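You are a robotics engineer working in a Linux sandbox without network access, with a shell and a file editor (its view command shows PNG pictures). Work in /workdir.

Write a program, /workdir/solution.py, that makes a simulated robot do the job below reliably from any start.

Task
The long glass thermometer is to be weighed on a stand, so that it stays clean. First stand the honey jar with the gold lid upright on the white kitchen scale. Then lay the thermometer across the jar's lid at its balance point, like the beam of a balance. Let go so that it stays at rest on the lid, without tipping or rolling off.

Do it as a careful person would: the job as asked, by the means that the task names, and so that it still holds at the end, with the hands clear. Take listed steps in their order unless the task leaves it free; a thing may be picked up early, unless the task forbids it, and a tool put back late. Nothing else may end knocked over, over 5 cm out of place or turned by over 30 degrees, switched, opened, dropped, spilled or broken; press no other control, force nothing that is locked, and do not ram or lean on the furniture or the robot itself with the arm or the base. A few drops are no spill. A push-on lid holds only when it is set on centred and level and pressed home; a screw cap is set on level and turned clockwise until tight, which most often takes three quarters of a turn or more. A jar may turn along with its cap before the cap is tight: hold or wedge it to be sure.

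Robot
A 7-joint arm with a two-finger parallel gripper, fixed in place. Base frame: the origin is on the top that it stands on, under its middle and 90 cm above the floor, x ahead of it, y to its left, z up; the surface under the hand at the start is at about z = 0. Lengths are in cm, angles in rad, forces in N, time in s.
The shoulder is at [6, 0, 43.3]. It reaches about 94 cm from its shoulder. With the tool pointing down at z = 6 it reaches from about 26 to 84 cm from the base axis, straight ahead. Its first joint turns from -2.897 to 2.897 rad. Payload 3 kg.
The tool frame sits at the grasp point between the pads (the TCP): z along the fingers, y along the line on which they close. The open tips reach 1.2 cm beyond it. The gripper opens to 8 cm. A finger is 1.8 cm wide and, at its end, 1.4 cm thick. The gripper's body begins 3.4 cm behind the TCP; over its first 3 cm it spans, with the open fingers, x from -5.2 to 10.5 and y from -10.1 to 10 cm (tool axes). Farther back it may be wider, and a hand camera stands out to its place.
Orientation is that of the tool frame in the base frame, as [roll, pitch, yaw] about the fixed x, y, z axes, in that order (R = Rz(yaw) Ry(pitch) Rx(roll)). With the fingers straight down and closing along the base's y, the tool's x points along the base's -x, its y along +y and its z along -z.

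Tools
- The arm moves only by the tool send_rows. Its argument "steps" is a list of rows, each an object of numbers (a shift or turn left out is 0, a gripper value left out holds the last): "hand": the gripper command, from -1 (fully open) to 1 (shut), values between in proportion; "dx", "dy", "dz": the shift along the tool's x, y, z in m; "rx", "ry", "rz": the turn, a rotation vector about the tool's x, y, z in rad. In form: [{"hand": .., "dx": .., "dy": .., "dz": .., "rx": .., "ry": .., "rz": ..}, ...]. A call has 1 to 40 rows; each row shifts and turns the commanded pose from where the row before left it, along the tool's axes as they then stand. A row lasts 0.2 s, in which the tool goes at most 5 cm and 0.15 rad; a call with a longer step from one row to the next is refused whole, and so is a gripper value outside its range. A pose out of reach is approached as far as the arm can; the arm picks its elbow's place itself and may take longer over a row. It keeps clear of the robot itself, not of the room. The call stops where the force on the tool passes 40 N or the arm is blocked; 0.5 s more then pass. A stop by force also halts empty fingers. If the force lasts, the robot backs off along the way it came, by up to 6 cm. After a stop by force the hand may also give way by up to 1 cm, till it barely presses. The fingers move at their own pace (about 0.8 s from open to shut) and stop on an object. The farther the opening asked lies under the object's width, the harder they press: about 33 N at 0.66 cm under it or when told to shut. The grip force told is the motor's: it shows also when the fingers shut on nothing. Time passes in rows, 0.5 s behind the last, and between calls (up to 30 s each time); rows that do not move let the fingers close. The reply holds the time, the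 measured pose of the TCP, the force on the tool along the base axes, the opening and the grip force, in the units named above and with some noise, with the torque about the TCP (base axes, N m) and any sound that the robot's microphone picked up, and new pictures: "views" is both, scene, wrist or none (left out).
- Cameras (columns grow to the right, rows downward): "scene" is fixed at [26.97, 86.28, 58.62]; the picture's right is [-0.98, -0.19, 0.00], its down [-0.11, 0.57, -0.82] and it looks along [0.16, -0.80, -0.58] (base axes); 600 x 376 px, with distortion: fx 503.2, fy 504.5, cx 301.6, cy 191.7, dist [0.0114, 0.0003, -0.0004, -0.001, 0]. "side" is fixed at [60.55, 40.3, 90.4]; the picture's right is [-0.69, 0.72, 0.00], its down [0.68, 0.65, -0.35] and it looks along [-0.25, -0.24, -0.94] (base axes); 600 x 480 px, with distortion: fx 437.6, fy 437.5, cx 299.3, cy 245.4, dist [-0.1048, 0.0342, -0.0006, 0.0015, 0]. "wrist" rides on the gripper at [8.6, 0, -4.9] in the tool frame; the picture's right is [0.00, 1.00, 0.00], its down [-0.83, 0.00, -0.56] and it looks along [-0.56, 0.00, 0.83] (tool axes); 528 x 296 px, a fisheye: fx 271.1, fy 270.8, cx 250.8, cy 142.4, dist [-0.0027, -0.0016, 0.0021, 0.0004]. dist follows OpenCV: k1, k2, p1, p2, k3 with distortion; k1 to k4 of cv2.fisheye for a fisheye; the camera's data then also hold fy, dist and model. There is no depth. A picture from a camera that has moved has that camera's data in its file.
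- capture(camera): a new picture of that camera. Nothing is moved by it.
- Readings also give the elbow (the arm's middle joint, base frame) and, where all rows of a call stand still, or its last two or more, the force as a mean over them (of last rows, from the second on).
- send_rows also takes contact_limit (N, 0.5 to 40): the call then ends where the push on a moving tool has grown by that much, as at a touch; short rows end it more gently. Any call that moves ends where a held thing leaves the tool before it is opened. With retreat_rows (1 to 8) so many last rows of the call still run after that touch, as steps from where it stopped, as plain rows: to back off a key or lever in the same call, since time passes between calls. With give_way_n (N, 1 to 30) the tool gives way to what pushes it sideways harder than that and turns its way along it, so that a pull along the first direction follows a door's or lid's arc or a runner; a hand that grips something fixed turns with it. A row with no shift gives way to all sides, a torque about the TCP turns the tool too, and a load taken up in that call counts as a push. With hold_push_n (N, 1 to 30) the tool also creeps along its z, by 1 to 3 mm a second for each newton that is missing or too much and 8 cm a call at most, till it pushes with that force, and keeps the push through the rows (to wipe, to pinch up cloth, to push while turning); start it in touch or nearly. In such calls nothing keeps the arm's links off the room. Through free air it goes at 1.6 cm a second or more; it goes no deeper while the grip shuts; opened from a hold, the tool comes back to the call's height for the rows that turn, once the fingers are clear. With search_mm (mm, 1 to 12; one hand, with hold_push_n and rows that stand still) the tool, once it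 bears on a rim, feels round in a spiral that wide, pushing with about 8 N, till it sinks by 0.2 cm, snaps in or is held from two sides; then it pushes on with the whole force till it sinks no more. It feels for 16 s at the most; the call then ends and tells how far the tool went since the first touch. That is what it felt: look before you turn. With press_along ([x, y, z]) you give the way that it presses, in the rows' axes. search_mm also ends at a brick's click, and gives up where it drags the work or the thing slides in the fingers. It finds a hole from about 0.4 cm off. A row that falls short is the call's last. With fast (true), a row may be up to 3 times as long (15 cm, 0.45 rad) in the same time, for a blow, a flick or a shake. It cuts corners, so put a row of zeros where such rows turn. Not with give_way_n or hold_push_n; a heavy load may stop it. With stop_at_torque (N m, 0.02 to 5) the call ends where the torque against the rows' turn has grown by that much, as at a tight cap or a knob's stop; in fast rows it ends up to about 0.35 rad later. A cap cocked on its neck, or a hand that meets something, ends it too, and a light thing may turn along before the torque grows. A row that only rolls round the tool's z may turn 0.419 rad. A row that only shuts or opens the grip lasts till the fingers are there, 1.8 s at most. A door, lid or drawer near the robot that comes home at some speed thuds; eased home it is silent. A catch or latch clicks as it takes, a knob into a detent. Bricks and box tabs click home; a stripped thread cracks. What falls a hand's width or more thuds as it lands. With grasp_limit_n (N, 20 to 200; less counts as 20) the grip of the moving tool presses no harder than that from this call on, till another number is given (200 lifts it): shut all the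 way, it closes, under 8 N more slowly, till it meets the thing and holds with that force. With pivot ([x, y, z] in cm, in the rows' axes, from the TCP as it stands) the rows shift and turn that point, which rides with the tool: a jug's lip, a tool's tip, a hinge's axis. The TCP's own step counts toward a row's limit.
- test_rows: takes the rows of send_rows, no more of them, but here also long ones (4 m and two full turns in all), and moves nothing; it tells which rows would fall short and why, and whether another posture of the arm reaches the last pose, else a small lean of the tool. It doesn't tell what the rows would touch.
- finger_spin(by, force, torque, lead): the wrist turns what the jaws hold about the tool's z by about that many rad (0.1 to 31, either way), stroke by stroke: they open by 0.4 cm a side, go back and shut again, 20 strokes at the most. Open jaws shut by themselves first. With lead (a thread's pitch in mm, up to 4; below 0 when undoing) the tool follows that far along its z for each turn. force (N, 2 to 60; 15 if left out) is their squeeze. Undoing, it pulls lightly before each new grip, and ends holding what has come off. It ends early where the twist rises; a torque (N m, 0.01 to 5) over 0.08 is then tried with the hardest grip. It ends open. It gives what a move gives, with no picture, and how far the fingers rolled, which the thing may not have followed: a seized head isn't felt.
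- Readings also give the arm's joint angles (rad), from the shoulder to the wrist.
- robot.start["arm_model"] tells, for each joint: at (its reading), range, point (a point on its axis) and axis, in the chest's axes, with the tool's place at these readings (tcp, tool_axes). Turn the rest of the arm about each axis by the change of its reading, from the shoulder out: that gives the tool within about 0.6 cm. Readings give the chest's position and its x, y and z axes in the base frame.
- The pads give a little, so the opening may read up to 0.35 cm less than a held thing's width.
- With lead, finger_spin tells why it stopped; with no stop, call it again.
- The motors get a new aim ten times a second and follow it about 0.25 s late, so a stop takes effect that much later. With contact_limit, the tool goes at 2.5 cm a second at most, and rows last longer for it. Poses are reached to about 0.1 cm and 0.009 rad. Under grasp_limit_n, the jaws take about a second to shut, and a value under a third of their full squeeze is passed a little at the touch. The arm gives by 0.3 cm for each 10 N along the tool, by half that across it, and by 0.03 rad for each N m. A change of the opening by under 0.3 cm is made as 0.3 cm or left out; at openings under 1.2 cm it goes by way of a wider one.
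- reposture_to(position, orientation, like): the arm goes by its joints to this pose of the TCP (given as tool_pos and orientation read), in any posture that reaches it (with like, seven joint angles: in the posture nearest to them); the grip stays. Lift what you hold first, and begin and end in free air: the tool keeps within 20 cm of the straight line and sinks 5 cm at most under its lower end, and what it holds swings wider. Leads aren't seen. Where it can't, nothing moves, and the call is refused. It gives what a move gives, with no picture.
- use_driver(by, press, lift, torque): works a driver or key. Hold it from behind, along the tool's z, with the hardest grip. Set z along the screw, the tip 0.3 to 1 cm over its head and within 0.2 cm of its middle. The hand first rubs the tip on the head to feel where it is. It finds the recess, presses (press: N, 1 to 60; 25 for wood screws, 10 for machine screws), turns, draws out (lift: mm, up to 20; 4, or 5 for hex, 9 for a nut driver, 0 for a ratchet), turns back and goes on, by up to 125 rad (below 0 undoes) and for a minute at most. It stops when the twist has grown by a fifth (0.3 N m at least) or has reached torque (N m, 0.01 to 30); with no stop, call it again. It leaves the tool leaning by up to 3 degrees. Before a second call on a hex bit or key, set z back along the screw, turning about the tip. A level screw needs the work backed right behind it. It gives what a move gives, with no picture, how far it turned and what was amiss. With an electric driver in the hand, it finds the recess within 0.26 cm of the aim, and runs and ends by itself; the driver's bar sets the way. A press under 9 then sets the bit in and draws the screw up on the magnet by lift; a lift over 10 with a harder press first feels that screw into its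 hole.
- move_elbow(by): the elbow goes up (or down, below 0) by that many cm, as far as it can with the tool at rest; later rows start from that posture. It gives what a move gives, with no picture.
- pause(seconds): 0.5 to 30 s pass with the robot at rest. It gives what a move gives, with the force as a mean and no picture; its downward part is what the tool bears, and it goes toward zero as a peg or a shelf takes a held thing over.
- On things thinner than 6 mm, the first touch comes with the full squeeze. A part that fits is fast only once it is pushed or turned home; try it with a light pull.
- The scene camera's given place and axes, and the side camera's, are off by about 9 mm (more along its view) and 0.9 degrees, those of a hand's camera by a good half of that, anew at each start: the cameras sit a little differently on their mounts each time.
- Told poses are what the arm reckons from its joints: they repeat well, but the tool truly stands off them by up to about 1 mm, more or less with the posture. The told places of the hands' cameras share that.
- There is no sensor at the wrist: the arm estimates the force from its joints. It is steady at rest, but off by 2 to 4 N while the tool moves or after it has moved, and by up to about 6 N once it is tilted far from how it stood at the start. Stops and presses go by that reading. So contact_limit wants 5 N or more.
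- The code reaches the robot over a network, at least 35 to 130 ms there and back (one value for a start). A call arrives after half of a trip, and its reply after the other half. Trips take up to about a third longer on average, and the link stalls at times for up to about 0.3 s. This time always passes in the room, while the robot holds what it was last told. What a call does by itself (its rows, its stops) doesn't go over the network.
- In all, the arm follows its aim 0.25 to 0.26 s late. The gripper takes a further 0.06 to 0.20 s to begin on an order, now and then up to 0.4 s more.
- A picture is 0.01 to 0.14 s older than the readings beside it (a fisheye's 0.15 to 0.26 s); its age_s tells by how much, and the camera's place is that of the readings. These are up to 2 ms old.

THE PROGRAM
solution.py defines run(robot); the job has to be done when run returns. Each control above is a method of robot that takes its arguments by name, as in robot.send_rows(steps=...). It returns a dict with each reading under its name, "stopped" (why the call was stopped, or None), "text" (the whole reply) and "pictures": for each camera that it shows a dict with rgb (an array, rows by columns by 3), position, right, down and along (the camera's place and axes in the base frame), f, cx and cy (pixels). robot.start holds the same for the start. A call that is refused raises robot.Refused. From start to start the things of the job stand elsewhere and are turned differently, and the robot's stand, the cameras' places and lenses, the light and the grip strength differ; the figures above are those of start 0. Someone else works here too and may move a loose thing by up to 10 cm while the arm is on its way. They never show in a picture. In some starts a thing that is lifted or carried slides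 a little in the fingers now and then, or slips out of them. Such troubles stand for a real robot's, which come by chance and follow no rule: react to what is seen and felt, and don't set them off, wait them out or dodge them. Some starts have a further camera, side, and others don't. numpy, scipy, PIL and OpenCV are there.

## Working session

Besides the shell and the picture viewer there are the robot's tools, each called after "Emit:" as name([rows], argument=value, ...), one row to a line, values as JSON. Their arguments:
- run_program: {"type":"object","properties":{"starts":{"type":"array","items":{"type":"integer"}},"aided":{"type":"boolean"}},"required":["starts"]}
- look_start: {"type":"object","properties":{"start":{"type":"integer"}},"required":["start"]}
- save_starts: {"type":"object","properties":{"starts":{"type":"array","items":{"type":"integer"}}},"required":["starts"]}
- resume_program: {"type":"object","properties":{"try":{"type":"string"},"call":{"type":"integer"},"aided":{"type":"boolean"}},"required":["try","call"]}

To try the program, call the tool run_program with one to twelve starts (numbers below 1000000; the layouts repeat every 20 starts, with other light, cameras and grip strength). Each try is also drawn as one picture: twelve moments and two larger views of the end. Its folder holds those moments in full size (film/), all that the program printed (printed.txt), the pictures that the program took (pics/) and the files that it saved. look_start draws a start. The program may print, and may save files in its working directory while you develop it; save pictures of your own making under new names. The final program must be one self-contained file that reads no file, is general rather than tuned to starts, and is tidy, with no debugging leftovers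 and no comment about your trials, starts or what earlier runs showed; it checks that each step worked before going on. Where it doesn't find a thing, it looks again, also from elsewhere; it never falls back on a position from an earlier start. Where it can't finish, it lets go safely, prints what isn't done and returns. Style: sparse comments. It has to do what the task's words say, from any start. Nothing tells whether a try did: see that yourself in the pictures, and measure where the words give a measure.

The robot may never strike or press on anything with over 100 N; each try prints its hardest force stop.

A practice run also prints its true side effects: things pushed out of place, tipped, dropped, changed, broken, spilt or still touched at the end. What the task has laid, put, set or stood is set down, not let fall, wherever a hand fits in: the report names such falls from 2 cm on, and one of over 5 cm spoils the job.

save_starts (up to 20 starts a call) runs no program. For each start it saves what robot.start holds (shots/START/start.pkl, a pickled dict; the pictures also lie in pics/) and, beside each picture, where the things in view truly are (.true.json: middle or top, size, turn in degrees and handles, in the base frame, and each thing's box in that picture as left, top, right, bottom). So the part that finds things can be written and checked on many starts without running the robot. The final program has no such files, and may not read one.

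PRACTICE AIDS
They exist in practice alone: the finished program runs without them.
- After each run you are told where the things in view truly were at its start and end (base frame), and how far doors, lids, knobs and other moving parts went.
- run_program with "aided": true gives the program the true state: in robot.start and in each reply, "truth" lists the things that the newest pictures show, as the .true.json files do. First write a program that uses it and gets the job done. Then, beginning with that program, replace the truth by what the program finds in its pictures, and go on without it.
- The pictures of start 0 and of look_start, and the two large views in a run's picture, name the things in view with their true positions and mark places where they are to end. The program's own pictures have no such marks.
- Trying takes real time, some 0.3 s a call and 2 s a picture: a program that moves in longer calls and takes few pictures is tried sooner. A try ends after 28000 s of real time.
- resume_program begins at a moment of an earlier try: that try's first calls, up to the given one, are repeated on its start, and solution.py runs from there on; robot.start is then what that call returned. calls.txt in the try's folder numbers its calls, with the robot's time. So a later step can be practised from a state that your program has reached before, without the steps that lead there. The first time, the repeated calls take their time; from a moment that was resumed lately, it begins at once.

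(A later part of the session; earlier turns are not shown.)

```bash
cd /workdir && cat dev/main.py
```

```text
"""Stands the honey jar on the kitchen scale and balances the thermometer on its lid.

Lengths are in cm and angles in rad, in the base frame; the counter is the level z = 0.
"""
from collections import namedtuple
from functools import partial

import cv2
import numpy as np
from scipy.optimize import least_squares
from scipy.spatial.transform import Rotation

SCALE_HALF, SCALE_TOP, PAN_SHIFT = (11.0, 8.5), 1.8, 1.8
JAR_RADIUS, JAR_HEIGHT = 3.5, 10.0
LID_RADIUS, LID_EDGE, LID_SKIRT = 2.89, 0.15, 1.45
STAND_TOP = SCALE_TOP + JAR_HEIGHT
# Places on the thermometer ("rod"), from its middle towards the yellow collar.
ROD_BULB, ROD_STRIP, ROD_BALANCE, ROD_COLLAR = -14.25, -10.2, 0.7, 12.9
ROD_HALF, ROD_RADIUS = 15.0, 0.55

SHOULDER = np.array([6.0, 0.0])
LEAN, LEAN_BEHIND = -0.35, 6.4  # at this pitch the wrist camera sees straight down, so far behind the TCP
LOOK_HEIGHT, SURVEY_HEIGHT = 27.0, 32.0
LID_GRIP, ROD_GRIP = -1.0, 1.3  # TCP height over the lid's top, and over what the rod lies on
OVERHANG = 6.5  # how far a handle may stand out from the foot of its thing

Find = namedtuple('Find', 'score xy angle z')


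class Unfinished(Exception):
    pass


def unit(angle):
    return np.array([np.cos(angle), np.sin(angle)])


def across(u):
    return np.array([-u[1], u[0]])


def heading(v):
    return np.arctan2(v[1], v[0])


def wrap(angle, period=2 * np.pi):
    return (angle + period / 2) % period - period / 2


def at(xy, z):
    return np.array([xy[0], xy[1], z], float)


def apart(a, b):
    return np.linalg.norm(a[:2] - b[:2])


def blur(image, sigma):
    return cv2.GaussianBlur(image, (0, 0), sigma)


def shrink(mask, rows, cols):
    return cv2.erode(mask.astype(np.uint8), np.ones((rows, cols))) > 0


class Grid:
    """A level raster around `centre`; s runs along `angle`, t across it."""

    def __init__(self, centre, half_length, half_width, cell, angle=0.0):
        self.centre, self.cell, self.angle = np.array(centre[:2], float), cell, angle
        self.s, self.t = (np.arange(-round(h / cell), round(h / cell) + 1) * cell for h in (half_length, half_width))
        self.axes = np.array([unit(angle), across(unit(angle))])

    def xy(self, col, row):
        return self.centre + (np.stack([col, row], -1) * self.cell + [self.s[0], self.t[0]]) @ self.axes

    def points(self, z):
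        xy = self.xy(*np.meshgrid(np.arange(len(self.s)), np.arange(len(self.t))))
        return np.dstack([xy, np.full(xy.shape[:2], z)])

    def lookup(self, mask, points, outside):
        cells = np.rint(((points[..., :2] - self.centre) @ self.axes.T - [self.s[0], self.t[0]]) / self.cell)
        col, row = np.moveaxis(np.clip(cells, -1, mask.shape[::-1]).astype(int) + 1, -1, 0)
        return np.pad(mask, 1, constant_values=outside)[row, col]


class View:
    """A picture with its camera; `mount` corrects the told pose (a turn and a shift in camera axes)."""

    def __init__(self, picture, mount=np.zeros(6)):
        self.rgb = np.asarray(picture['rgb'], np.float32)
        self.told_axes = np.column_stack([picture[k] for k in ('right', 'down', 'along')])
        self.told_place = np.array(picture['position'], float)
        self.focal = np.array([picture['f'], picture.get('fy', picture['f'])])
        self.middle = np.array([picture['cx'], picture['cy']])
        self.dist = np.r_[picture.get('dist', []), np.zeros(5)]
        self.fisheye = picture.get('model') == 'fisheye'
        self.remount(mount)

    def remount(self, mount):
        self.axes = self.told_axes @ Rotation.from_rotvec(mount[:3]).as_matrix()
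        self.place = self.told_place + self.told_axes @ mount[3:]

    def project(self, points):
        x, y, z = np.moveaxis((points - self.place) @ self.axes, -1, 0)
        k = self.dist
        if self.fisheye:
            r = np.hypot(x, y) + 1e-9
            a = np.arctan2(r, z)
            gain = a * np.polyval([k[3], k[2], k[1], k[0], 1], a * a) / r
            u, v, seen = x * gain, y * gain, a < 1.05
        else:
            x, y = x / np.maximum(z, 1e-3), y / np.maximum(z, 1e-3)
            q = x * x + y * y
            gain = np.polyval([k[4], k[1], k[0], 1], q)
            u = x * gain + 2 * k[2] * x * y + k[3] * (q + 2 * x * x)
            v = y * gain + 2 * k[3] * x * y + k[2] * (q + 2 * y * y)
            seen = q < 1.5
        pixels = np.stack([u, v], -1) * self.focal + self.middle
        return pixels, seen & np.all((pixels >= 0) & (pixels <= np.array(self.rgb.shape[1::-1]) - 1), -1)

    def sample(self, points):
        pixels, seen = self.project(points)
        pixels = np.where(seen[..., None], pixels, 0).astype(np.float32)
        return cv2.remap(self.rgb, pixels, None, cv2.INTER_LINEAR) * seen[..., None], seen

    def on_level(self, rays, z):
        return self.place + rays * ((z - self.place[2]) / rays[..., 2])[..., None]


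def brightness(rgb):
    return np.log(rgb.mean(-1) + 12)


def goldness(rgb):
    r, g, b = np.moveaxis(rgb, -1, 0)
    return np.maximum(np.minimum(r, g) - b, 0) / (np.maximum(r, g) + 20)


def redness(rgb):
    r, g, b = np.moveaxis(rgb, -1, 0)
    return np.maximum(r - g - abs(g - b), 0) / (r + 20)


def box_mean(cell, image, s=0.0, t=0.0, length=0.0, width=0.0):
    """For each cell, the mean over a box whose middle lies s along and t across from it."""
    image = cv2.blur(image, tuple(2 * int(d / cell / 2) + 1 for d in (length, width)))
    if s or t:
        image = cv2.warpAffine(image, np.array([[1, 0, -s / cell], [0, 1, -t / cell]]), image.shape[::-1])
    return image


def best_match(view, grid, z, degrees, pattern, reach):
    """Slides and turns a pattern over the top-down picture of the level z."""
    rgb, seen = view.sample(grid.points(z))
    maps = np.dstack([brightness(rgb), goldness(rgb), redness(rgb), seen]).astype(np.float32)
    size = seen.shape[::-1]
    near = (np.hypot(*np.meshgrid(grid.s, grid.t)) <= reach).astype(np.uint8)
    best = Find(-np.inf, grid.centre, grid.angle, z)
    for turn in degrees:
        warp = cv2.getRotationMatrix2D(((size[0] - 1) / 2, (size[1] - 1) / 2), float(turn), 1)
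        score = pattern(*cv2.split(cv2.warpAffine(maps, warp, size)), partial(box_mean, grid.cell))
        _, top, _, cell = cv2.minMaxLoc(score, near)
        if top > best.score:
            xy = grid.xy(*cv2.invertAffineTransform(warp) @ [*cell, 1])
            best = Find(top, xy, grid.angle + np.radians(turn), z)
    return best


def scale_pattern(light, gold, red, seen, box):
    """A bright rectangle on a darker ground."""
    a, b = SCALE_HALF
    inside = box(seen, length=2, width=2) > 0.99
    fall_s = np.tanh((box(light, s=-0.35, length=0.6) - box(light, s=0.35, length=0.6)) / 0.8) * inside
    fall_t = np.tanh((box(light, t=-0.35, width=0.6) - box(light, t=0.35, width=0.6)) / 0.8) * inside
    return (box(fall_s, s=a, width=2 * b - 3) - box(fall_s, s=-a, width=2 * b - 3)
            + box(fall_t, t=b, length=2 * a - 3) - box(fall_t, t=-b, length=2 * a - 3)) / 4


def rod_pattern(light, gold, red, seen, box):
    """A thin bright strip with a red bulb at one end and a yellow collar at the other."""
    inside = box(seen, length=1, width=2.6) > 0.99

    def ridge(image, length, width, typical):
        image = box(image, length=length, width=width)
        flank = np.maximum(box(image, t=1.0, width=0.6), box(image, t=-1.0, width=0.6))
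        return np.tanh((image - flank) / typical) * inside

    line = ridge(light, 0, 0.5, 0.8)
    strip = box(line, s=(ROD_STRIP + ROD_COLLAR) / 2, length=ROD_COLLAR - ROD_STRIP)
    start = box(line, s=ROD_STRIP + 0.5, length=1) - box(line, s=ROD_STRIP - 0.5, length=1)
    ends = box(ridge(gold, 0.7, 0.7, 0.3), s=ROD_COLLAR) + box(ridge(red, 1.2, 0.4, 0.25), s=ROD_BULB)
    return 0.4 * strip + 0.1 * start + 0.25 * ends


def find_scale(view, near, reach):
    grid = Grid(near, reach + 15, reach + 15, 0.35)
    rough = best_match(view, grid, SCALE_TOP, np.arange(0, 180, 3), scale_pattern, reach)
    grid = Grid(rough.xy, 14, 12, 0.1, rough.angle)
    scale = best_match(view, grid, SCALE_TOP, np.arange(-2, 2.1, 0.5), scale_pattern, 1)
    return scale if scale.score > (0.35 if view.fisheye else 0.55) else None


def display_side(view, scale):
    """Above 0 if the dark display and key lie at the end that the scale's angle points to."""
    grid = Grid(scale.xy, 10, 7.5, 0.1, scale.angle)
    rgb, seen = view.sample(grid.points(SCALE_TOP))
    dark = cv2.morphologyEx(brightness(rgb), cv2.MORPH_BLACKHAT, np.ones((35, 35)))
    ahead, behind = seen & (grid.s > 6), seen & (grid.s < -6)
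    return dark[ahead].mean() - dark[behind].mean() if min(ahead.mean(), behind.mean()) > 0.1 else 0.0


def find_rod(view, near, reach, level=0.0):
    z = level + ROD_RADIUS
    rough = best_match(view, Grid(near, reach + 17, reach + 17, 0.22), z, np.arange(0, 360, 2), rod_pattern, reach)
    rod = best_match(view, Grid(rough.xy, 18, 3, 0.05, rough.angle), z, np.arange(-1.6, 1.7, 0.2), rod_pattern, 1)
    return rod if rod.score > 0.3 else None


def strip_profile(view, rod, grip):
    """The strip beside the place `grip`: its offset and contrast, and its numerals and tints lengthwise."""
    grid = Grid(grip - 2.5 * unit(heading(grip - view.place[:2])), 4.8, 1.1, 0.05, rod.angle)
    rgb, seen = view.sample(grid.points(rod.z))
    light = brightness(rgb)
    section = cv2.blur(light.mean(1)[None], (11, 1))[0]
    row = np.argmax(section)
    band = abs(grid.t - grid.t[row]) < 0.17
    shade, colour = light[band].mean(0)[None], np.log(rgb[band].mean(0) + 12)
    tints = cv2.blur(np.diff(colour).T, (15, 1))
    numerals = (blur(shade, 2) - blur(shade, 10))[0]
    return grid.t[row], section[row] - section.min(), numerals, tints - np.median(tints, 1, keepdims=True)


def rod_stayed(before, after, rod, grip):
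    """Whether two close views show the rod in the same place, lengthwise too."""
    (t0, contrast0, numerals0, tints0), (t1, contrast1, numerals1, tints1) = (
        strip_profile(view, rod, grip) for view in (before, after))
    if contrast0 < 0.5:
        return True
    shift = np.argmax(np.correlate(numerals0, numerals1[18:-18])) - 18
    return contrast1 > contrast0 / 2 and abs(t1 - t0) < 0.4 and abs(shift) < 8 and abs(tints1 - tints0).max() < 0.08


def find_lid(view, near, reach, z=(JAR_HEIGHT + STAND_TOP) / 2):
    """The middle of the lid's top; its height follows from its apparent size."""
    grid = Grid(near, reach + 6, reach + 6, 0.2)
    rgb, _ = view.sample(grid.points(z))
    radius = np.hypot(*np.mgrid[-25:26, -25:26]) * grid.cell
    disc, ring = radius < LID_RADIUS, (radius > LID_RADIUS + 0.5) & (radius < LID_RADIUS + 2)
    score = cv2.filter2D(goldness(rgb), -1, disc / disc.sum() - ring / ring.sum())
    _, contrast, _, cell = cv2.minMaxLoc(score, (np.hypot(*np.meshgrid(grid.s, grid.t)) <= reach).astype(np.uint8))
    if contrast < 0.06:
        return None
    lid = fit_lid(view, at(grid.xy(*cell), z))
    return lid if lid.score > 0.45 and abs(lid.z - z) < 0.6 + 0.07 * np.linalg.norm(view.place - at(lid.xy, z)) else None


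def fit_lid(view, guess):
    """Fits the outline: the top rim on the far side, the skirt's rim on the near side."""
    spokes = np.array([at(unit(a), 0) for a in np.linspace(0, 2 * np.pi, 90, endpoint=False)])
    radii = np.arange(LID_RADIUS - 1.2, LID_RADIUS + 1.2, 0.04)
    top = guess
    for _ in range(3):
        drop = np.where(spokes @ (view.place - top) > LID_RADIUS, LID_SKIRT, LID_EDGE)
        points = (top - np.outer(drop, [0, 0, 1]))[:, None] + spokes[:, None] * radii[:, None]
        rgb, seen = view.sample(points)
        gold = cv2.blur(goldness(rgb), (7, 1))
        fall = (gold[:, :-10] - gold[:, 10:]) * shrink(seen, 1, 19)[:, 5:-5]
        good = fall.max(1) > 0.1
        if good.sum() < 15:
            return Find(0.0, top[:2], 0.0, top[2])
        rays = points[np.arange(len(spokes)), fall.argmax(1) + 5][good] - view.place

        def miss(c):
            return np.linalg.norm(view.on_level(rays, c[2] - drop[good])[:, :2] - c[:2], axis=1) - LID_RADIUS

        top = least_squares(lambda c: np.r_[miss(c), 0.05 * (c[2] - guess[2])], top, loss='soft_l1', f_scale=0.05).x
    return Find(np.sum(abs(miss(top)) < 0.15) / len(spokes), top[:2], 0.0, top[2])


def matching_patches(a, b, half=15, search=18):
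    """Yields pairs of cells at which two top-down pictures show the same speckles."""
    edge = half + search
    for row in range(edge, a.shape[0] - edge, 26):
        for col in range(edge, a.shape[1] - edge, 26):
            patch = a[row - half:row + half + 1, col - half:col + half + 1]
            if not patch.all() or not b[row, col]:
                continue
            area = b[row - edge:row + edge + 1, col - edge:col + edge + 1]
            score = cv2.matchTemplate(area, patch, cv2.TM_CCOEFF_NORMED)
            _, top, _, (c, r) = cv2.minMaxLoc(score)
            if top > 0.45 and np.sum(score > 0.7 * top) < 25 and min(c, r) > 0 and max(c, r) < 2 * search:
                dc, dr = ((p[0] - p[2]) / (2 * (p[0] - 2 * p[1] + p[2]))
                          for p in (score[r, c - 1:c + 2], score[r - 1:r + 2, c]))
                yield (col, row), (col + c + dc - search, row + r + dr - search)


class Counter:
    """The wrist camera's views of the speckled top; they give the camera's true mount and the free space."""

    def __init__(self, centre):
        self.grid = Grid(centre, 48, 48, 0.16)
        self.mount = np.zeros(6)
        self.views, self.ties = [], []

    def grain(self, view):
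        rgb, seen = view.sample(self.grid.points(0.0))
        light = brightness(rgb)
        return (blur(light, 0.8) - blur(light, 3)) * shrink(seen, 13, 13)

    def add(self, view):
        grain = self.grain(view)
        for old in self.views[-4:] if len(self.views) < 8 else []:
            cells = np.array(list(matching_patches(grain, self.grain(old))))
            if len(cells) > 5:
                here, there = (np.c_[self.grid.xy(*cells[:, k].T), np.zeros(len(cells))] for k in (0, 1))
                self.ties.append((view, (here - view.place) @ view.axes, old, old.project(there)[0]))
        self.views.append(view)
        self.mount = least_squares(self.misfit, self.mount, loss='cauchy', f_scale=0.7).x
        self.misfit(self.mount)

    def misfit(self, mount):
        for view in self.views:
            view.remount(mount)
        errors = [(b.project(a.on_level(rays @ a.axes.T, 0.0))[0] - pixels).ravel() for a, rays, b, pixels in self.ties]
        return np.concatenate([mount / [0.01, 0.01, 0.01, 0.5, 0.5, 0.5], *errors])

    def bare_masks(self):
        """For each view, where it shows the same speckles as a view from another place."""
        grains = [np.tanh(g / (blur(abs(g), 5) + 0.005)) for g in map(self.grain, self.views)]
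        power = [blur(g * g, 4) + 0.05 for g in grains]
        masks = [np.zeros(g.shape, np.uint8) for g in grains]
        for i, j in zip(*np.triu_indices(len(grains), 1)):
            if np.linalg.norm(self.views[i].place - self.views[j].place) > 6:
< truncated lines 336-437 >
...      self.fixed_cameras = [name for name in robot.start['pictures'] if name != 'wrist']
        self.counter = self.scale = self.lid = self.rod = None
        self.picked_at = None
        self.jar_stands = self.rod_laid = False
        self.bumps, self.doubted_rod = [], None

    @property
    def pan(self):
        return self.scale.xy - PAN_SHIFT * unit(self.scale.angle)

    def look(self):
        return View(self.arm.picture(), self.counter.mount)

    def overview(self):
        view = self.look()
        self.counter.add(view)
        return view

    def look_at(self, xy, yaw, height):
        """A view of the place from about the given side, with the arm neither folded up nor stretched out."""
        self.arm.rise(22)
        for turn in sorted(np.arange(-3.0, 3.1, 0.2), key=abs):
            place = xy - 10.5 * unit(yaw + turn)
            usable = abs(wrap(self.arm.feasible(place, yaw + turn) - yaw - turn)) < 0.01
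            if usable and 42 < np.linalg.norm(place) < 70 and self.arm.swing(at(place, height), yaw + turn):
                break
        return self.overview()

    def spot(self, find):
        """A rough place of a thing, from the fixed cameras."""
        for name in self.fixed_cameras:
            view = View(self.robot.capture(camera=name)['pictures'][name])
            found = find(view, view.on_level(view.axes[:, 2], 0.0), 45)
            if found:
                return found
        return None

    def locate(self, name, find, last, yaw=None):
        """Looks where a thing was last seen, then with the fixed cameras and from other sides."""
        for turn in (0.0, 1.2, -1.2, 2.4, 0.6):
            if turn or not last:
                last = self.spot(find) or last
            near = last.xy if last else self.counter.grid.centre + 12 * unit(2 * turn)
            view = self.look_at(near, (heading(near) if yaw is None else yaw) + turn, LOOK_HEIGHT)
            found = find(view, near, 14 if last and not turn else 35)
            if found:
                return found
        raise Unfinished(f'the {name} was not found')

    def survey(self):
        self.scale, self.lid, self.rod = things = [self.spot(find) for find in (find_scale, find_lid, find_rod)]
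        scene = View(self.robot.start['pictures'][self.fixed_cameras[0]])
        places = [thing.xy for thing in things if thing] or [scene.on_level(scene.axes[:, 2], 0.0)[:2]]
        bearing = heading(np.mean(places, 0))
        self.counter = Counter(56 * unit(bearing))
        self.arm.set_gap(8)
        for turn in (0.0, 1.4, 2.8):
            if self.arm.swing(at(50 * unit(bearing), SURVEY_HEIGHT), bearing + turn):
                self.overview()
        near, reach = (self.scale.xy, 14) if self.scale else (self.counter.grid.centre, 40)
        finds = [find_scale(view, near, reach) for view in self.counter.views]
        best = max(filter(None, finds), key=lambda found: found.score, default=None)
        self.scale = best or self.locate('scale', find_scale, self.scale)
        if sum(display_side(view, self.scale) for view in self.counter.views) < 0:
            self.scale = self.scale._replace(angle=self.scale.angle + np.pi)

    def track_scale(self, found):
        if found:
            self.scale = found._replace(angle=self.scale.angle + wrap(found.angle - self.scale.angle, np.pi))
        return found is not None

    def jar_on_pan(self, view):
        """Whether the view shows the jar standing on the scale, near the middle of the pan."""
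        lid = find_lid(view, self.lid.xy, 13, STAND_TOP)
        self.lid = lid or self.lid
        self.track_scale(find_scale(view, self.scale.xy, 13))
        return lid is not None and abs(lid.z - STAND_TOP) < 0.9 and apart(lid.xy, self.pan) < 2.5

    def let_go(self):
        """Opens gently, so that a round thing settles between the fingers, and lifts them clear."""
        if self.arm.gap < 2:
            self.arm.set_gap(1.6, rows=5)
        self.arm.set_gap(8 if self.arm.gap > 4 else 4, rows=4)
        self.picked_at = None
        self.arm.rise(self.arm.place[2] + 4, step=1)

    def put_back(self):
        """Sets what the hand still holds down where it was picked up."""
        arm, home = self.arm, self.picked_at
        if home is not None and arm.gap > 0.5:
            if apart(arm.place, home) > 0.5:
                arm.rise(13.2 if arm.gap > 4 else 16.5, step=1)
                arm.move(at(home, arm.place[2]), step=1.5)
            arm.touch_down(home[2] - 0.6, step=0.3)
        self.let_go()

    def grip_jar(self):
        arm, lid = self.arm, self.lid
        top = min((JAR_HEIGHT, STAND_TOP), key=lambda z: abs(z - lid.z))
        for height, slack, limits in ((3.0, 1.0, {}), (LID_GRIP, 0.6, {'contact_limit': 8})):
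            if not arm.move(at(lid.xy, top + height), step=2 if height > 0 else 1, **limits):
                return False
            now = find_lid(self.look(), lid.xy, 12, top)
            self.lid = now or lid
            if not now or apart(now.xy, lid.xy) > slack:
                return False
            lid = now
        self.picked_at = arm.place
        arm.set_gap(0, grasp_limit_n=200)
        return 5.2 < arm.gap < 6.6

    def holds_jar(self, view):
        z = self.arm.place[2] - LID_GRIP
        lid = find_lid(view, self.arm.place, 2, z)
        return self.arm.gap > 5.2 and lid is not None and abs(lid.z - z) < 0.5

    def carry_jar(self):
        arm = self.arm
        carry = STAND_TOP + LID_GRIP + 2.4
        for z in (arm.place[2] + 1.2, carry):
            if not (arm.move(at(arm.place, z), step=0.6) and self.holds_jar(self.look())):
                return False
        for _ in range(4):
            if not arm.move(at(self.pan, carry), step=1.5):
                return False
            if not self.track_scale(find_scale(self.look(), self.scale.xy, 13)):
                if not self.track_scale(self.spot(find_scale)):
                    return False
            elif apart(self.pan, arm.place) < 0.8:
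                touched = arm.touch_down(JAR_HEIGHT + LID_GRIP, step=0.3)
                self.track_scale(find_scale(self.look(), self.scale.xy, 13))
                if arm.gap < 5.2 or (touched and apart(self.pan, arm.place) < 2):
                    return True
                arm.rise(carry, step=0.6)
        return False

    def stand_jar(self):
        arm = self.arm
        if self.lid and arm.rise(22) and arm.swing(at(self.lid.xy, 23), heading(self.lid.xy)):
            view = self.overview()
            lid = find_lid(view, self.lid.xy, 14)
            if lid and lid.z > STAND_TOP - 0.9 and self.jar_on_pan(view):
                return True
            if lid and apart(lid.xy, self.lid.xy) < 5:
                self.lid = lid
                if self.grip_jar() and self.carry_jar():
                    self.lid = self.lid._replace(xy=arm.place[:2])
                    self.let_go()
                    return arm.rise(22) and self.jar_on_pan(self.overview())
                if self.picked_at is not None:
                    self.put_back()
                self.track_scale(self.locate('scale', find_scale, self.scale))
        arm.set_gap(8)
        self.lid = self.locate('jar', find_lid, self.lid)
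        return False

    def find_room(self, spots, shape):
        """The first of the spots where `shape` is least hindered, and whether it is clear there."""
        for looks_left in (3, 2, 1, 0):
            _, in_doubt = self.counter.obstacles(self.scale, self.lid.xy)
            doubts = in_doubt(spots[:, None] + shape)
            bumped = [any(apart(spot, bump) < 3 for bump in self.bumps) for spot in spots]
            best = np.argmin(doubts.sum(1) + 1000 * np.array(bumped))
            if not doubts[best].any() or not looks_left or not self.look_down(spots[best], shape[doubts[best]]):
                return spots[best], not doubts[best].any() and not bumped[best]

    def look_down(self, spot, offsets):
        """Looks straight down on the outermost of the places spot + offsets, unless that was done before."""
        outer = offsets[np.argmax(np.linalg.norm(offsets, axis=1))]
        group = offsets[np.linalg.norm(offsets - outer, axis=1) < 7]
        outward = unit(heading(group.mean(0)))
        camera = spot + group.mean(0) + outward * 0.5
        yaw = self.arm.feasible(camera, heading(-outward))
        place = at(camera + LEAN_BEHIND * unit(yaw), LOOK_HEIGHT)
        if any(apart(view.place, camera) < 1.5 for view in self.counter.views) or np.linalg.norm(place[:2]) < 40:
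            return False
        return self.arm.swing(place, yaw, LEAN) and self.overview() is not None

    def grip_rod(self, grip, yaw, level, watch):
        arm, rod = self.arm, self.rod
        arm.set_gap(3)
        if not arm.swing(at(grip, LOOK_HEIGHT), yaw):
            return False
        close = None
        for height, step in ((8.5, 1.5), (ROD_GRIP, 0.5)):
            if not arm.move(at(grip, level + height), step, contact_limit=6) and arm.place[2] > level + ROD_GRIP + 0.3:
                if arm.place[2] > level + 2.8:
                    self.bumps.append(grip)
                return False
            if not watch:
                continue
            view = self.look()
            if close is None:
                close, now = view, find_rod(view, rod.xy, 12)
                if not now or apart(now.xy, rod.xy) > 1.5 or abs(wrap(now.angle - rod.angle)) > 0.05:
                    return False
                side = across(unit(now.angle))
                grip = grip + side * ((now.xy - grip) @ side)
            elif not rod_stayed(close, view, rod, grip):
                if self.doubted_rod is None or apart(self.doubted_rod, rod.xy) > 0.5:
                    self.doubted_rod = rod.xy
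                    return False
        self.picked_at = arm.place
        arm.set_gap(0, grasp_limit_n=20)
        return self.holds_rod()

    def holds_rod(self):
        return 0.6 < self.arm.gap < 1.5

    def pull_rod_clear(self, grip, balance, hand, rod_shape):
        """Draws the gripped rod over the counter to where the hand has room over its balance point."""
        arm = self.arm
        taken, in_doubt = self.counter.obstacles(self.scale, self.lid.xy)
        shifts = np.array([r * unit(a) for r in range(3, 14) for a in np.linspace(0, 2 * np.pi, 24, endpoint=False)])
        cost = in_doubt(balance + shifts[:, None] + np.r_[hand, rod_shape]).sum(1) + 0.1 * np.hypot(*shifts.T)
        for part in (0.33, 0.67, 1.0):
            way = part * shifts[:, None]
            cost += in_doubt(grip + way + hand).sum(1) + 5 * taken(balance + way + rod_shape).sum(1)
        start = arm.place
        if arm.move(start + [0, 0, 0.3]):
            arm.move(arm.place + at(shifts[np.argmin(cost)], 0), step=0.5, contact_limit=7)
        self.rod = self.rod._replace(xy=self.rod.xy + arm.place[:2] - start[:2])
        arm.move(at(arm.place, start[2]), step=0.3, contact_limit=6)
        self.let_go()

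    def carry_rod(self, offset):
        """Lays the rod, held `offset` from its balance point, across the lid."""
        arm = self.arm
        carry = STAND_TOP + ROD_GRIP + 3.5
        for z, step in ((arm.place[2] + 1.5, 0.5), (carry, 2)):
            if not (arm.move(at(arm.place, z), step) and self.holds_rod()):
                return False
        for _ in range(4):
            if not (arm.move(at(self.lid.xy + offset, carry), step=2) and self.holds_rod()):
                return False
            self.jar_stands = self.jar_on_pan(self.look())
            if not self.jar_stands:
                return False
            if apart(self.lid.xy + offset, arm.place) < 1:
                arm.move(at(self.lid.xy + offset, STAND_TOP + ROD_GRIP + 1.2), step=1)
                touched = arm.touch_down(STAND_TOP + ROD_GRIP - 0.8, step=0.1)
                lid = find_lid(self.look(), self.lid.xy, 5, STAND_TOP)
                if touched and lid and apart(lid.xy, self.lid.xy) < 0.8:
                    return True
                arm.rise(carry, step=1)
        return False

    def rod_on_lid(self):
        """The rod, if it is seen lying still on the lid."""
        for turn in (0.0, np.pi):
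            view = self.look_at(self.lid.xy, heading(self.lid.xy) + turn, SURVEY_HEIGHT)
            self.jar_on_pan(view)
            first = find_rod(view, self.lid.xy, 5, STAND_TOP)
            for _ in range(3 if first else 0):
                self.robot.pause(seconds=3)
                second = find_rod(self.look(), self.lid.xy, 5, STAND_TOP)
                if second and apart(first.xy, second.xy) < 0.25:
                    return second
                first = second or first
        return None

    def lay_rod(self):
        rod = self.rod_on_lid() if self.rod_laid else None
        level = STAND_TOP if rod else 0.0
        if rod and apart(rod.xy + ROD_BALANCE * unit(rod.angle), self.lid.xy) < 1.2:
            return True
        self.rod_laid = False
        self.arm.set_gap(8)
        yaw = self.rod and heading(self.rod.xy) + wrap(self.rod.angle - heading(self.rod.xy), np.pi)
        self.rod = rod = rod or self.locate('thermometer', find_rod, self.rod, yaw)
        yaw = heading(rod.xy) + wrap(rod.angle - heading(rod.xy), np.pi)
        grip = balance = rod.xy + ROD_BALANCE * unit(rod.angle)
        hand, rod_shape = outline(yaw, (-3.3, 3.3, 10.5), (-11, 5.2, 3)), outline(yaw, (-ROD_HALF, ROD_HALF, 0.5))
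        if not level:
            spots = balance + np.outer(sorted(np.arange(-13, 13.1, 0.5), key=abs), unit(yaw))
            grip, clear = self.find_room(spots[:7], np.r_[hand, rod_shape])
            if not clear:
                grip, _ = self.find_room(spots, hand)
        balanced = apart(grip, balance) < 1.6
        if not self.grip_rod(grip, yaw, level, watch=balanced and not level):
            self.let_go()
        elif not balanced:
            self.pull_rod_clear(grip, balance, hand, rod_shape)
        elif self.carry_rod(grip - balance):
            self.let_go()
            self.rod_laid = True
        else:
            self.put_back()
        self.rod_laid |= bool(level)
        self.arm.rise(22 if self.rod_laid else LOOK_HEIGHT)
        return False

    def work(self):
        self.survey()
        for _ in range(16):
            if not self.jar_stands:
                self.jar_stands = self.stand_jar()
            elif self.lay_rod():
                return
        raise Unfinished('too many attempts failed')


def run(robot):
    job = Job(robot)
    try:
        job.work()
        print('Done: the jar stands on the scale and the thermometer rests on its lid.')
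    except (Unfinished, robot.Refused) as reason:
        if job.picked_at is not None:
            job.put_back()
        job.arm.rise(22)
        left = 'the thermometer is not balanced on the lid'
        print(f"Not done ({reason}): {left if job.jar_stands else 'the jar is not on the scale and ' + left}.")
```

```bash
cd /workdir && cat dev/trace.py; ls runs | tail -20; ls runs/011_start8; cat runs/011_start8/printed.txt
```

```text
# ---- development trace, not part of the final program ----
import pickle as _pk, time as _tm
_J = []
def _f(v):
    if isinstance(v, Find): return '<%.2f %.2f,%.2f %.0fd z%.2f>' % (v.score, *v.xy[:2], np.degrees(v.angle), v.z)
    if isinstance(v, np.ndarray): return str(v.round(2).tolist()) if v.size < 5 else 'arr'
    if isinstance(v, tuple): return ' '.join(map(_f, v))
    if isinstance(v, (float, np.floating)): return '%.2f' % v
    return str(v) if isinstance(v, (bool, np.bool_, type(None), int)) else '.'
_out = open('trace.txt', 'w')
def _wrap(owner, name, show=False):
    fn = owner[name] if isinstance(owner, dict) else getattr(owner, name)
    def g(*a, **k):
        r = fn(*a, **k)
        s = _J[0].arm.state if _J else {}
        line = '%6.1f %s(%s) -> %s' % (s.get('clock', 0), name, _f(tuple(a[1:])), _f(r))
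        if owner is Arm: line += ' p%s F%s gap %s q%s %s' % (s['tool_pos'], s['ft_force'], s['finger_gap'], np.round(s['joint angles'], 1).tolist(), (s['stopped'] or '')[:70])
        print(line, file=_out, flush=True)
        if show and (show is True or not r): print(line)
        return r
    owner.__setitem__(name, g) if isinstance(owner, dict) else setattr(owner, name, g)
for _n in ('find_scale', 'find_lid', 'find_rod', 'display_side'): _wrap(globals(), _n)
_wrap(globals(), 'rod_stayed', 'bad')
for _n in ('move', 'touch_down', 'set_gap'): _wrap(Arm, _n)
_wrap(Arm, 'swing', 'bad')
for _n in ('grip_jar', 'holds_jar', 'carry_jar', 'stand_jar', 'grip_rod', 'carry_rod', 'jar_on_pan'): _wrap(Job, _n, 'bad')
for _n in ('find_room', 'pull_rod_clear', 'put_back', 'rod_on_lid'): _wrap(Job, _n, True)
for _n in ('look_down', 'lay_rod', 'locate', 'spot'): _wrap(Job, _n)
_init = Job.__init__
def _i(self, robot):
    _init(self, robot); _J[:] = [self]
Job.__init__ = _i
_run = run
def run(robot):
    try: _run(robot)
    finally:
        j = _J[0]
        print('clock', j.arm.state['clock'], 'views', len(j.counter.views))
        _pk.dump(dict(centre=j.counter.grid.centre, mount=j.counter.mount, scale=tuple(j.scale), lid=tuple(j.lid), rod=tuple(j.rod),
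                      views=[{**v.__dict__, 'rgb': v.rgb.astype(np.uint8)} for v in j.counter.views]), open('state.pkl', 'wb'))
007_start12
007_start4
007_start5
007_start6
007_start7
007_start8
008_start5
008_start6
009_start13
009_start17
009_start19
009_start4
009_start5
009_start9
010_start15
010_start9
011_start1
011_start15
011_start6
011_start8
calls.txt
film
film.png
pics
printed.txt
solution.py
state.pkl
trace.txt
  35.8 carry_jar() -> False
  44.1 put_back() -> None
  56.2 stand_jar() -> False
  75.7 carry_jar() -> False
  91.9 put_back() -> None
 107.9 stand_jar() -> False
 127.5 find_room(arr arr) -> [59.67, 19.61] False
 127.5 find_room(arr arr) -> [58.65, 18.51] True
 161.4 pull_rod_clear([58.65, 18.51] [60.68, 20.71] arr arr) -> None
 167.1 find_room(arr arr) -> [59.15, 23.27] True
 184.8 grip_rod([59.15, 23.27] 0.82 0.00) -> False
 194.2 find_room(arr arr) -> [50.99, 23.81] True
 248.9 rod_on_lid() -> <0.56 33.69,24.11 227d z12.35>
Done: the jar stands on the scale and the thermometer rests on its lid.
clock 248.9 views 17
```

```bash
cd /workdir && sed -n 330,442p dev/main.py
```

```text
        grains = [np.tanh(g / (blur(abs(g), 5) + 0.005)) for g in map(self.grain, self.views)]
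        power = [blur(g * g, 4) + 0.05 for g in grains]
        masks = [np.zeros(g.shape, np.uint8) for g in grains]
        for i, j in zip(*np.triu_indices(len(grains), 1)):
            if np.linalg.norm(self.views[i].place - self.views[j].place) > 6:
                same = blur(grains[i] * grains[j], 4) > 0.5 * np.sqrt(power[i] * power[j])
                masks[i] |= same
                masks[j] |= same
        for step, size in ((cv2.MORPH_CLOSE, 9), (cv2.MORPH_OPEN, 21), (cv2.MORPH_ERODE, 7)):
            masks = [cv2.morphologyEx(m, step, cv2.getStructuringElement(cv2.MORPH_ELLIPSE, (size, size))) for m in masks]
        return [m > 0 for m in masks]

    def obstacles(self, scale, jar):
        """Two tests of places: whether anything stands there, and whether anything tall may stand or hang there."""
        ground = self.grid.points(0.0)
        s, t = np.moveaxis((ground[..., :2] - scale.xy) @ Grid(scale.xy, 0, 0, 1, scale.angle).axes.T, -1, 0)
        off_scale = np.maximum(abs(s) - SCALE_HALF[0], abs(t) - SCALE_HALF[1])
        masks = [mask | (off_scale < 2.5) for mask in self.bare_masks()]
        bare = np.any(masks, 0)
        doubt = cv2.distanceTransform(bare.astype(np.uint8), cv2.DIST_L2, 5) * self.grid.cell < OVERHANG
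        columns, hidden = ground[doubt], False
        for z in np.arange(5.0, 24.0, 2.0):
            crossed = [self.grid.lookup(mask, view.on_level(columns + [0, 0, z] - view.place, 0.0), False)
                       for view, mask in zip(self.views, masks) if view.place[2] > z + 2]
            hidden = hidden | ~np.any(crossed, 0)
        doubt[doubt] = hidden
        doubt |= np.linalg.norm(ground[..., :2] - jar, axis=-1) < JAR_RADIUS + 1.5
        return (partial(self.grid.lookup, mask, outside=True) for mask in (~bare | (off_scale < 1), doubt))


def outline(yaw, *boxes):
    """Points that fill boxes (from, to, half width) lying along `yaw`."""
    return np.concatenate([Grid((a + b) / 2 * unit(yaw), (b - a) / 2, w, 0.5, yaw).points(0)[..., :2].reshape(-1, 2)
                           for a, b, w in boxes])


class Arm:
    """Moves the hand with its fingers straight down; at `yaw` the wrist camera looks that way."""

    def __init__(self, robot):
        self.robot, self.state = robot, robot.start
        self.take_reading()

    def take_reading(self):
        self.place = np.array(self.state['tool_pos'], float)
        self.axes = Rotation.from_euler('xyz', self.state['orientation']).as_matrix()

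    @property
    def gap(self):
        return self.state['finger_gap']

    @staticmethod
    def feasible(xy, yaw):
        """The nearest yaw that the last joint allows at this place."""
        bearing = heading(xy[:2] - SHOULDER)
        return bearing + np.clip(wrap(yaw - bearing - 0.78) + 0.78, -1.9, 3.45)

    def swing(self, place, yaw, pitch=0.0):
        q, bearing, yaw = self.state['joint angles'], heading(place[:2] - SHOULDER), self.feasible(place, yaw)
        orientation = [np.pi, pitch, float(wrap(yaw + np.pi))]
        like = [float(v) for v in (bearing, q[1], 0, q[3], 0, q[5], bearing - yaw)]
        try:
            self.state = self.robot.reposture_to(position=place.tolist(), orientation=orientation, like=like)
        except self.robot.Refused:
            return False
        if self.state['stopped']:
            self.take_reading()
            return False
        self.place, self.axes = place.copy(), Rotation.from_euler('xyz', orientation).as_matrix()
        return True

    def move(self, place, step=3.0, **limits):
        """Goes in a straight line and tells whether it got there."""
        way = place - self.place
        count = int(np.clip(np.ceil(np.linalg.norm(way) / step), 1, 40))
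        row = dict(zip(('dx', 'dy', 'dz'), (way @ self.axes / count / 100).tolist()))
        self.state = self.robot.send_rows(steps=[row] * count, **limits)
        arrived = not self.state['stopped'] and np.linalg.norm(self.state['tool_pos'] - place) < 0.6
        self.place = place.copy() if arrived else np.array(self.state['tool_pos'], float)
        return arrived

    def rise(self, z, step=3.0):
        return self.place[2] >= z or self.move(at(self.place, z), step)

    def touch_down(self, floor, step):
        """Lowers the hand till it meets something twice at the same height; False if nothing is met."""
        xy, last = self.place[:2], np.inf
        for _ in range(4):
            if self.move(at(xy, floor), step, contact_limit=5.5):
                return False
            if last - self.place[2] < 0.3:
                break
            last = self.place[2]
        return True

    def set_gap(self, gap, rows=2, **limits):
        self.state = self.robot.send_rows(steps=[{'hand': 1 - gap / 4}] * rows, **limits)

    def picture(self):
        self.state = self.robot.send_rows(steps=[{'dx': 0.0}] * 2, views='wrist')
        return self.state['pictures']['wrist']


class Job:
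    def __init__(self, robot):
        self.robot, self.arm = robot, Arm(robot)
        self.fixed_cameras = [name for name in robot.start['pictures'] if name != 'wrist']
        self.counter = self.scale = self.lid = self.rod = None
        self.picked_at = None
        self.jar_stands = self.rod_laid = False
        self.bumps, self.doubted_rod = [], None

    @property
```

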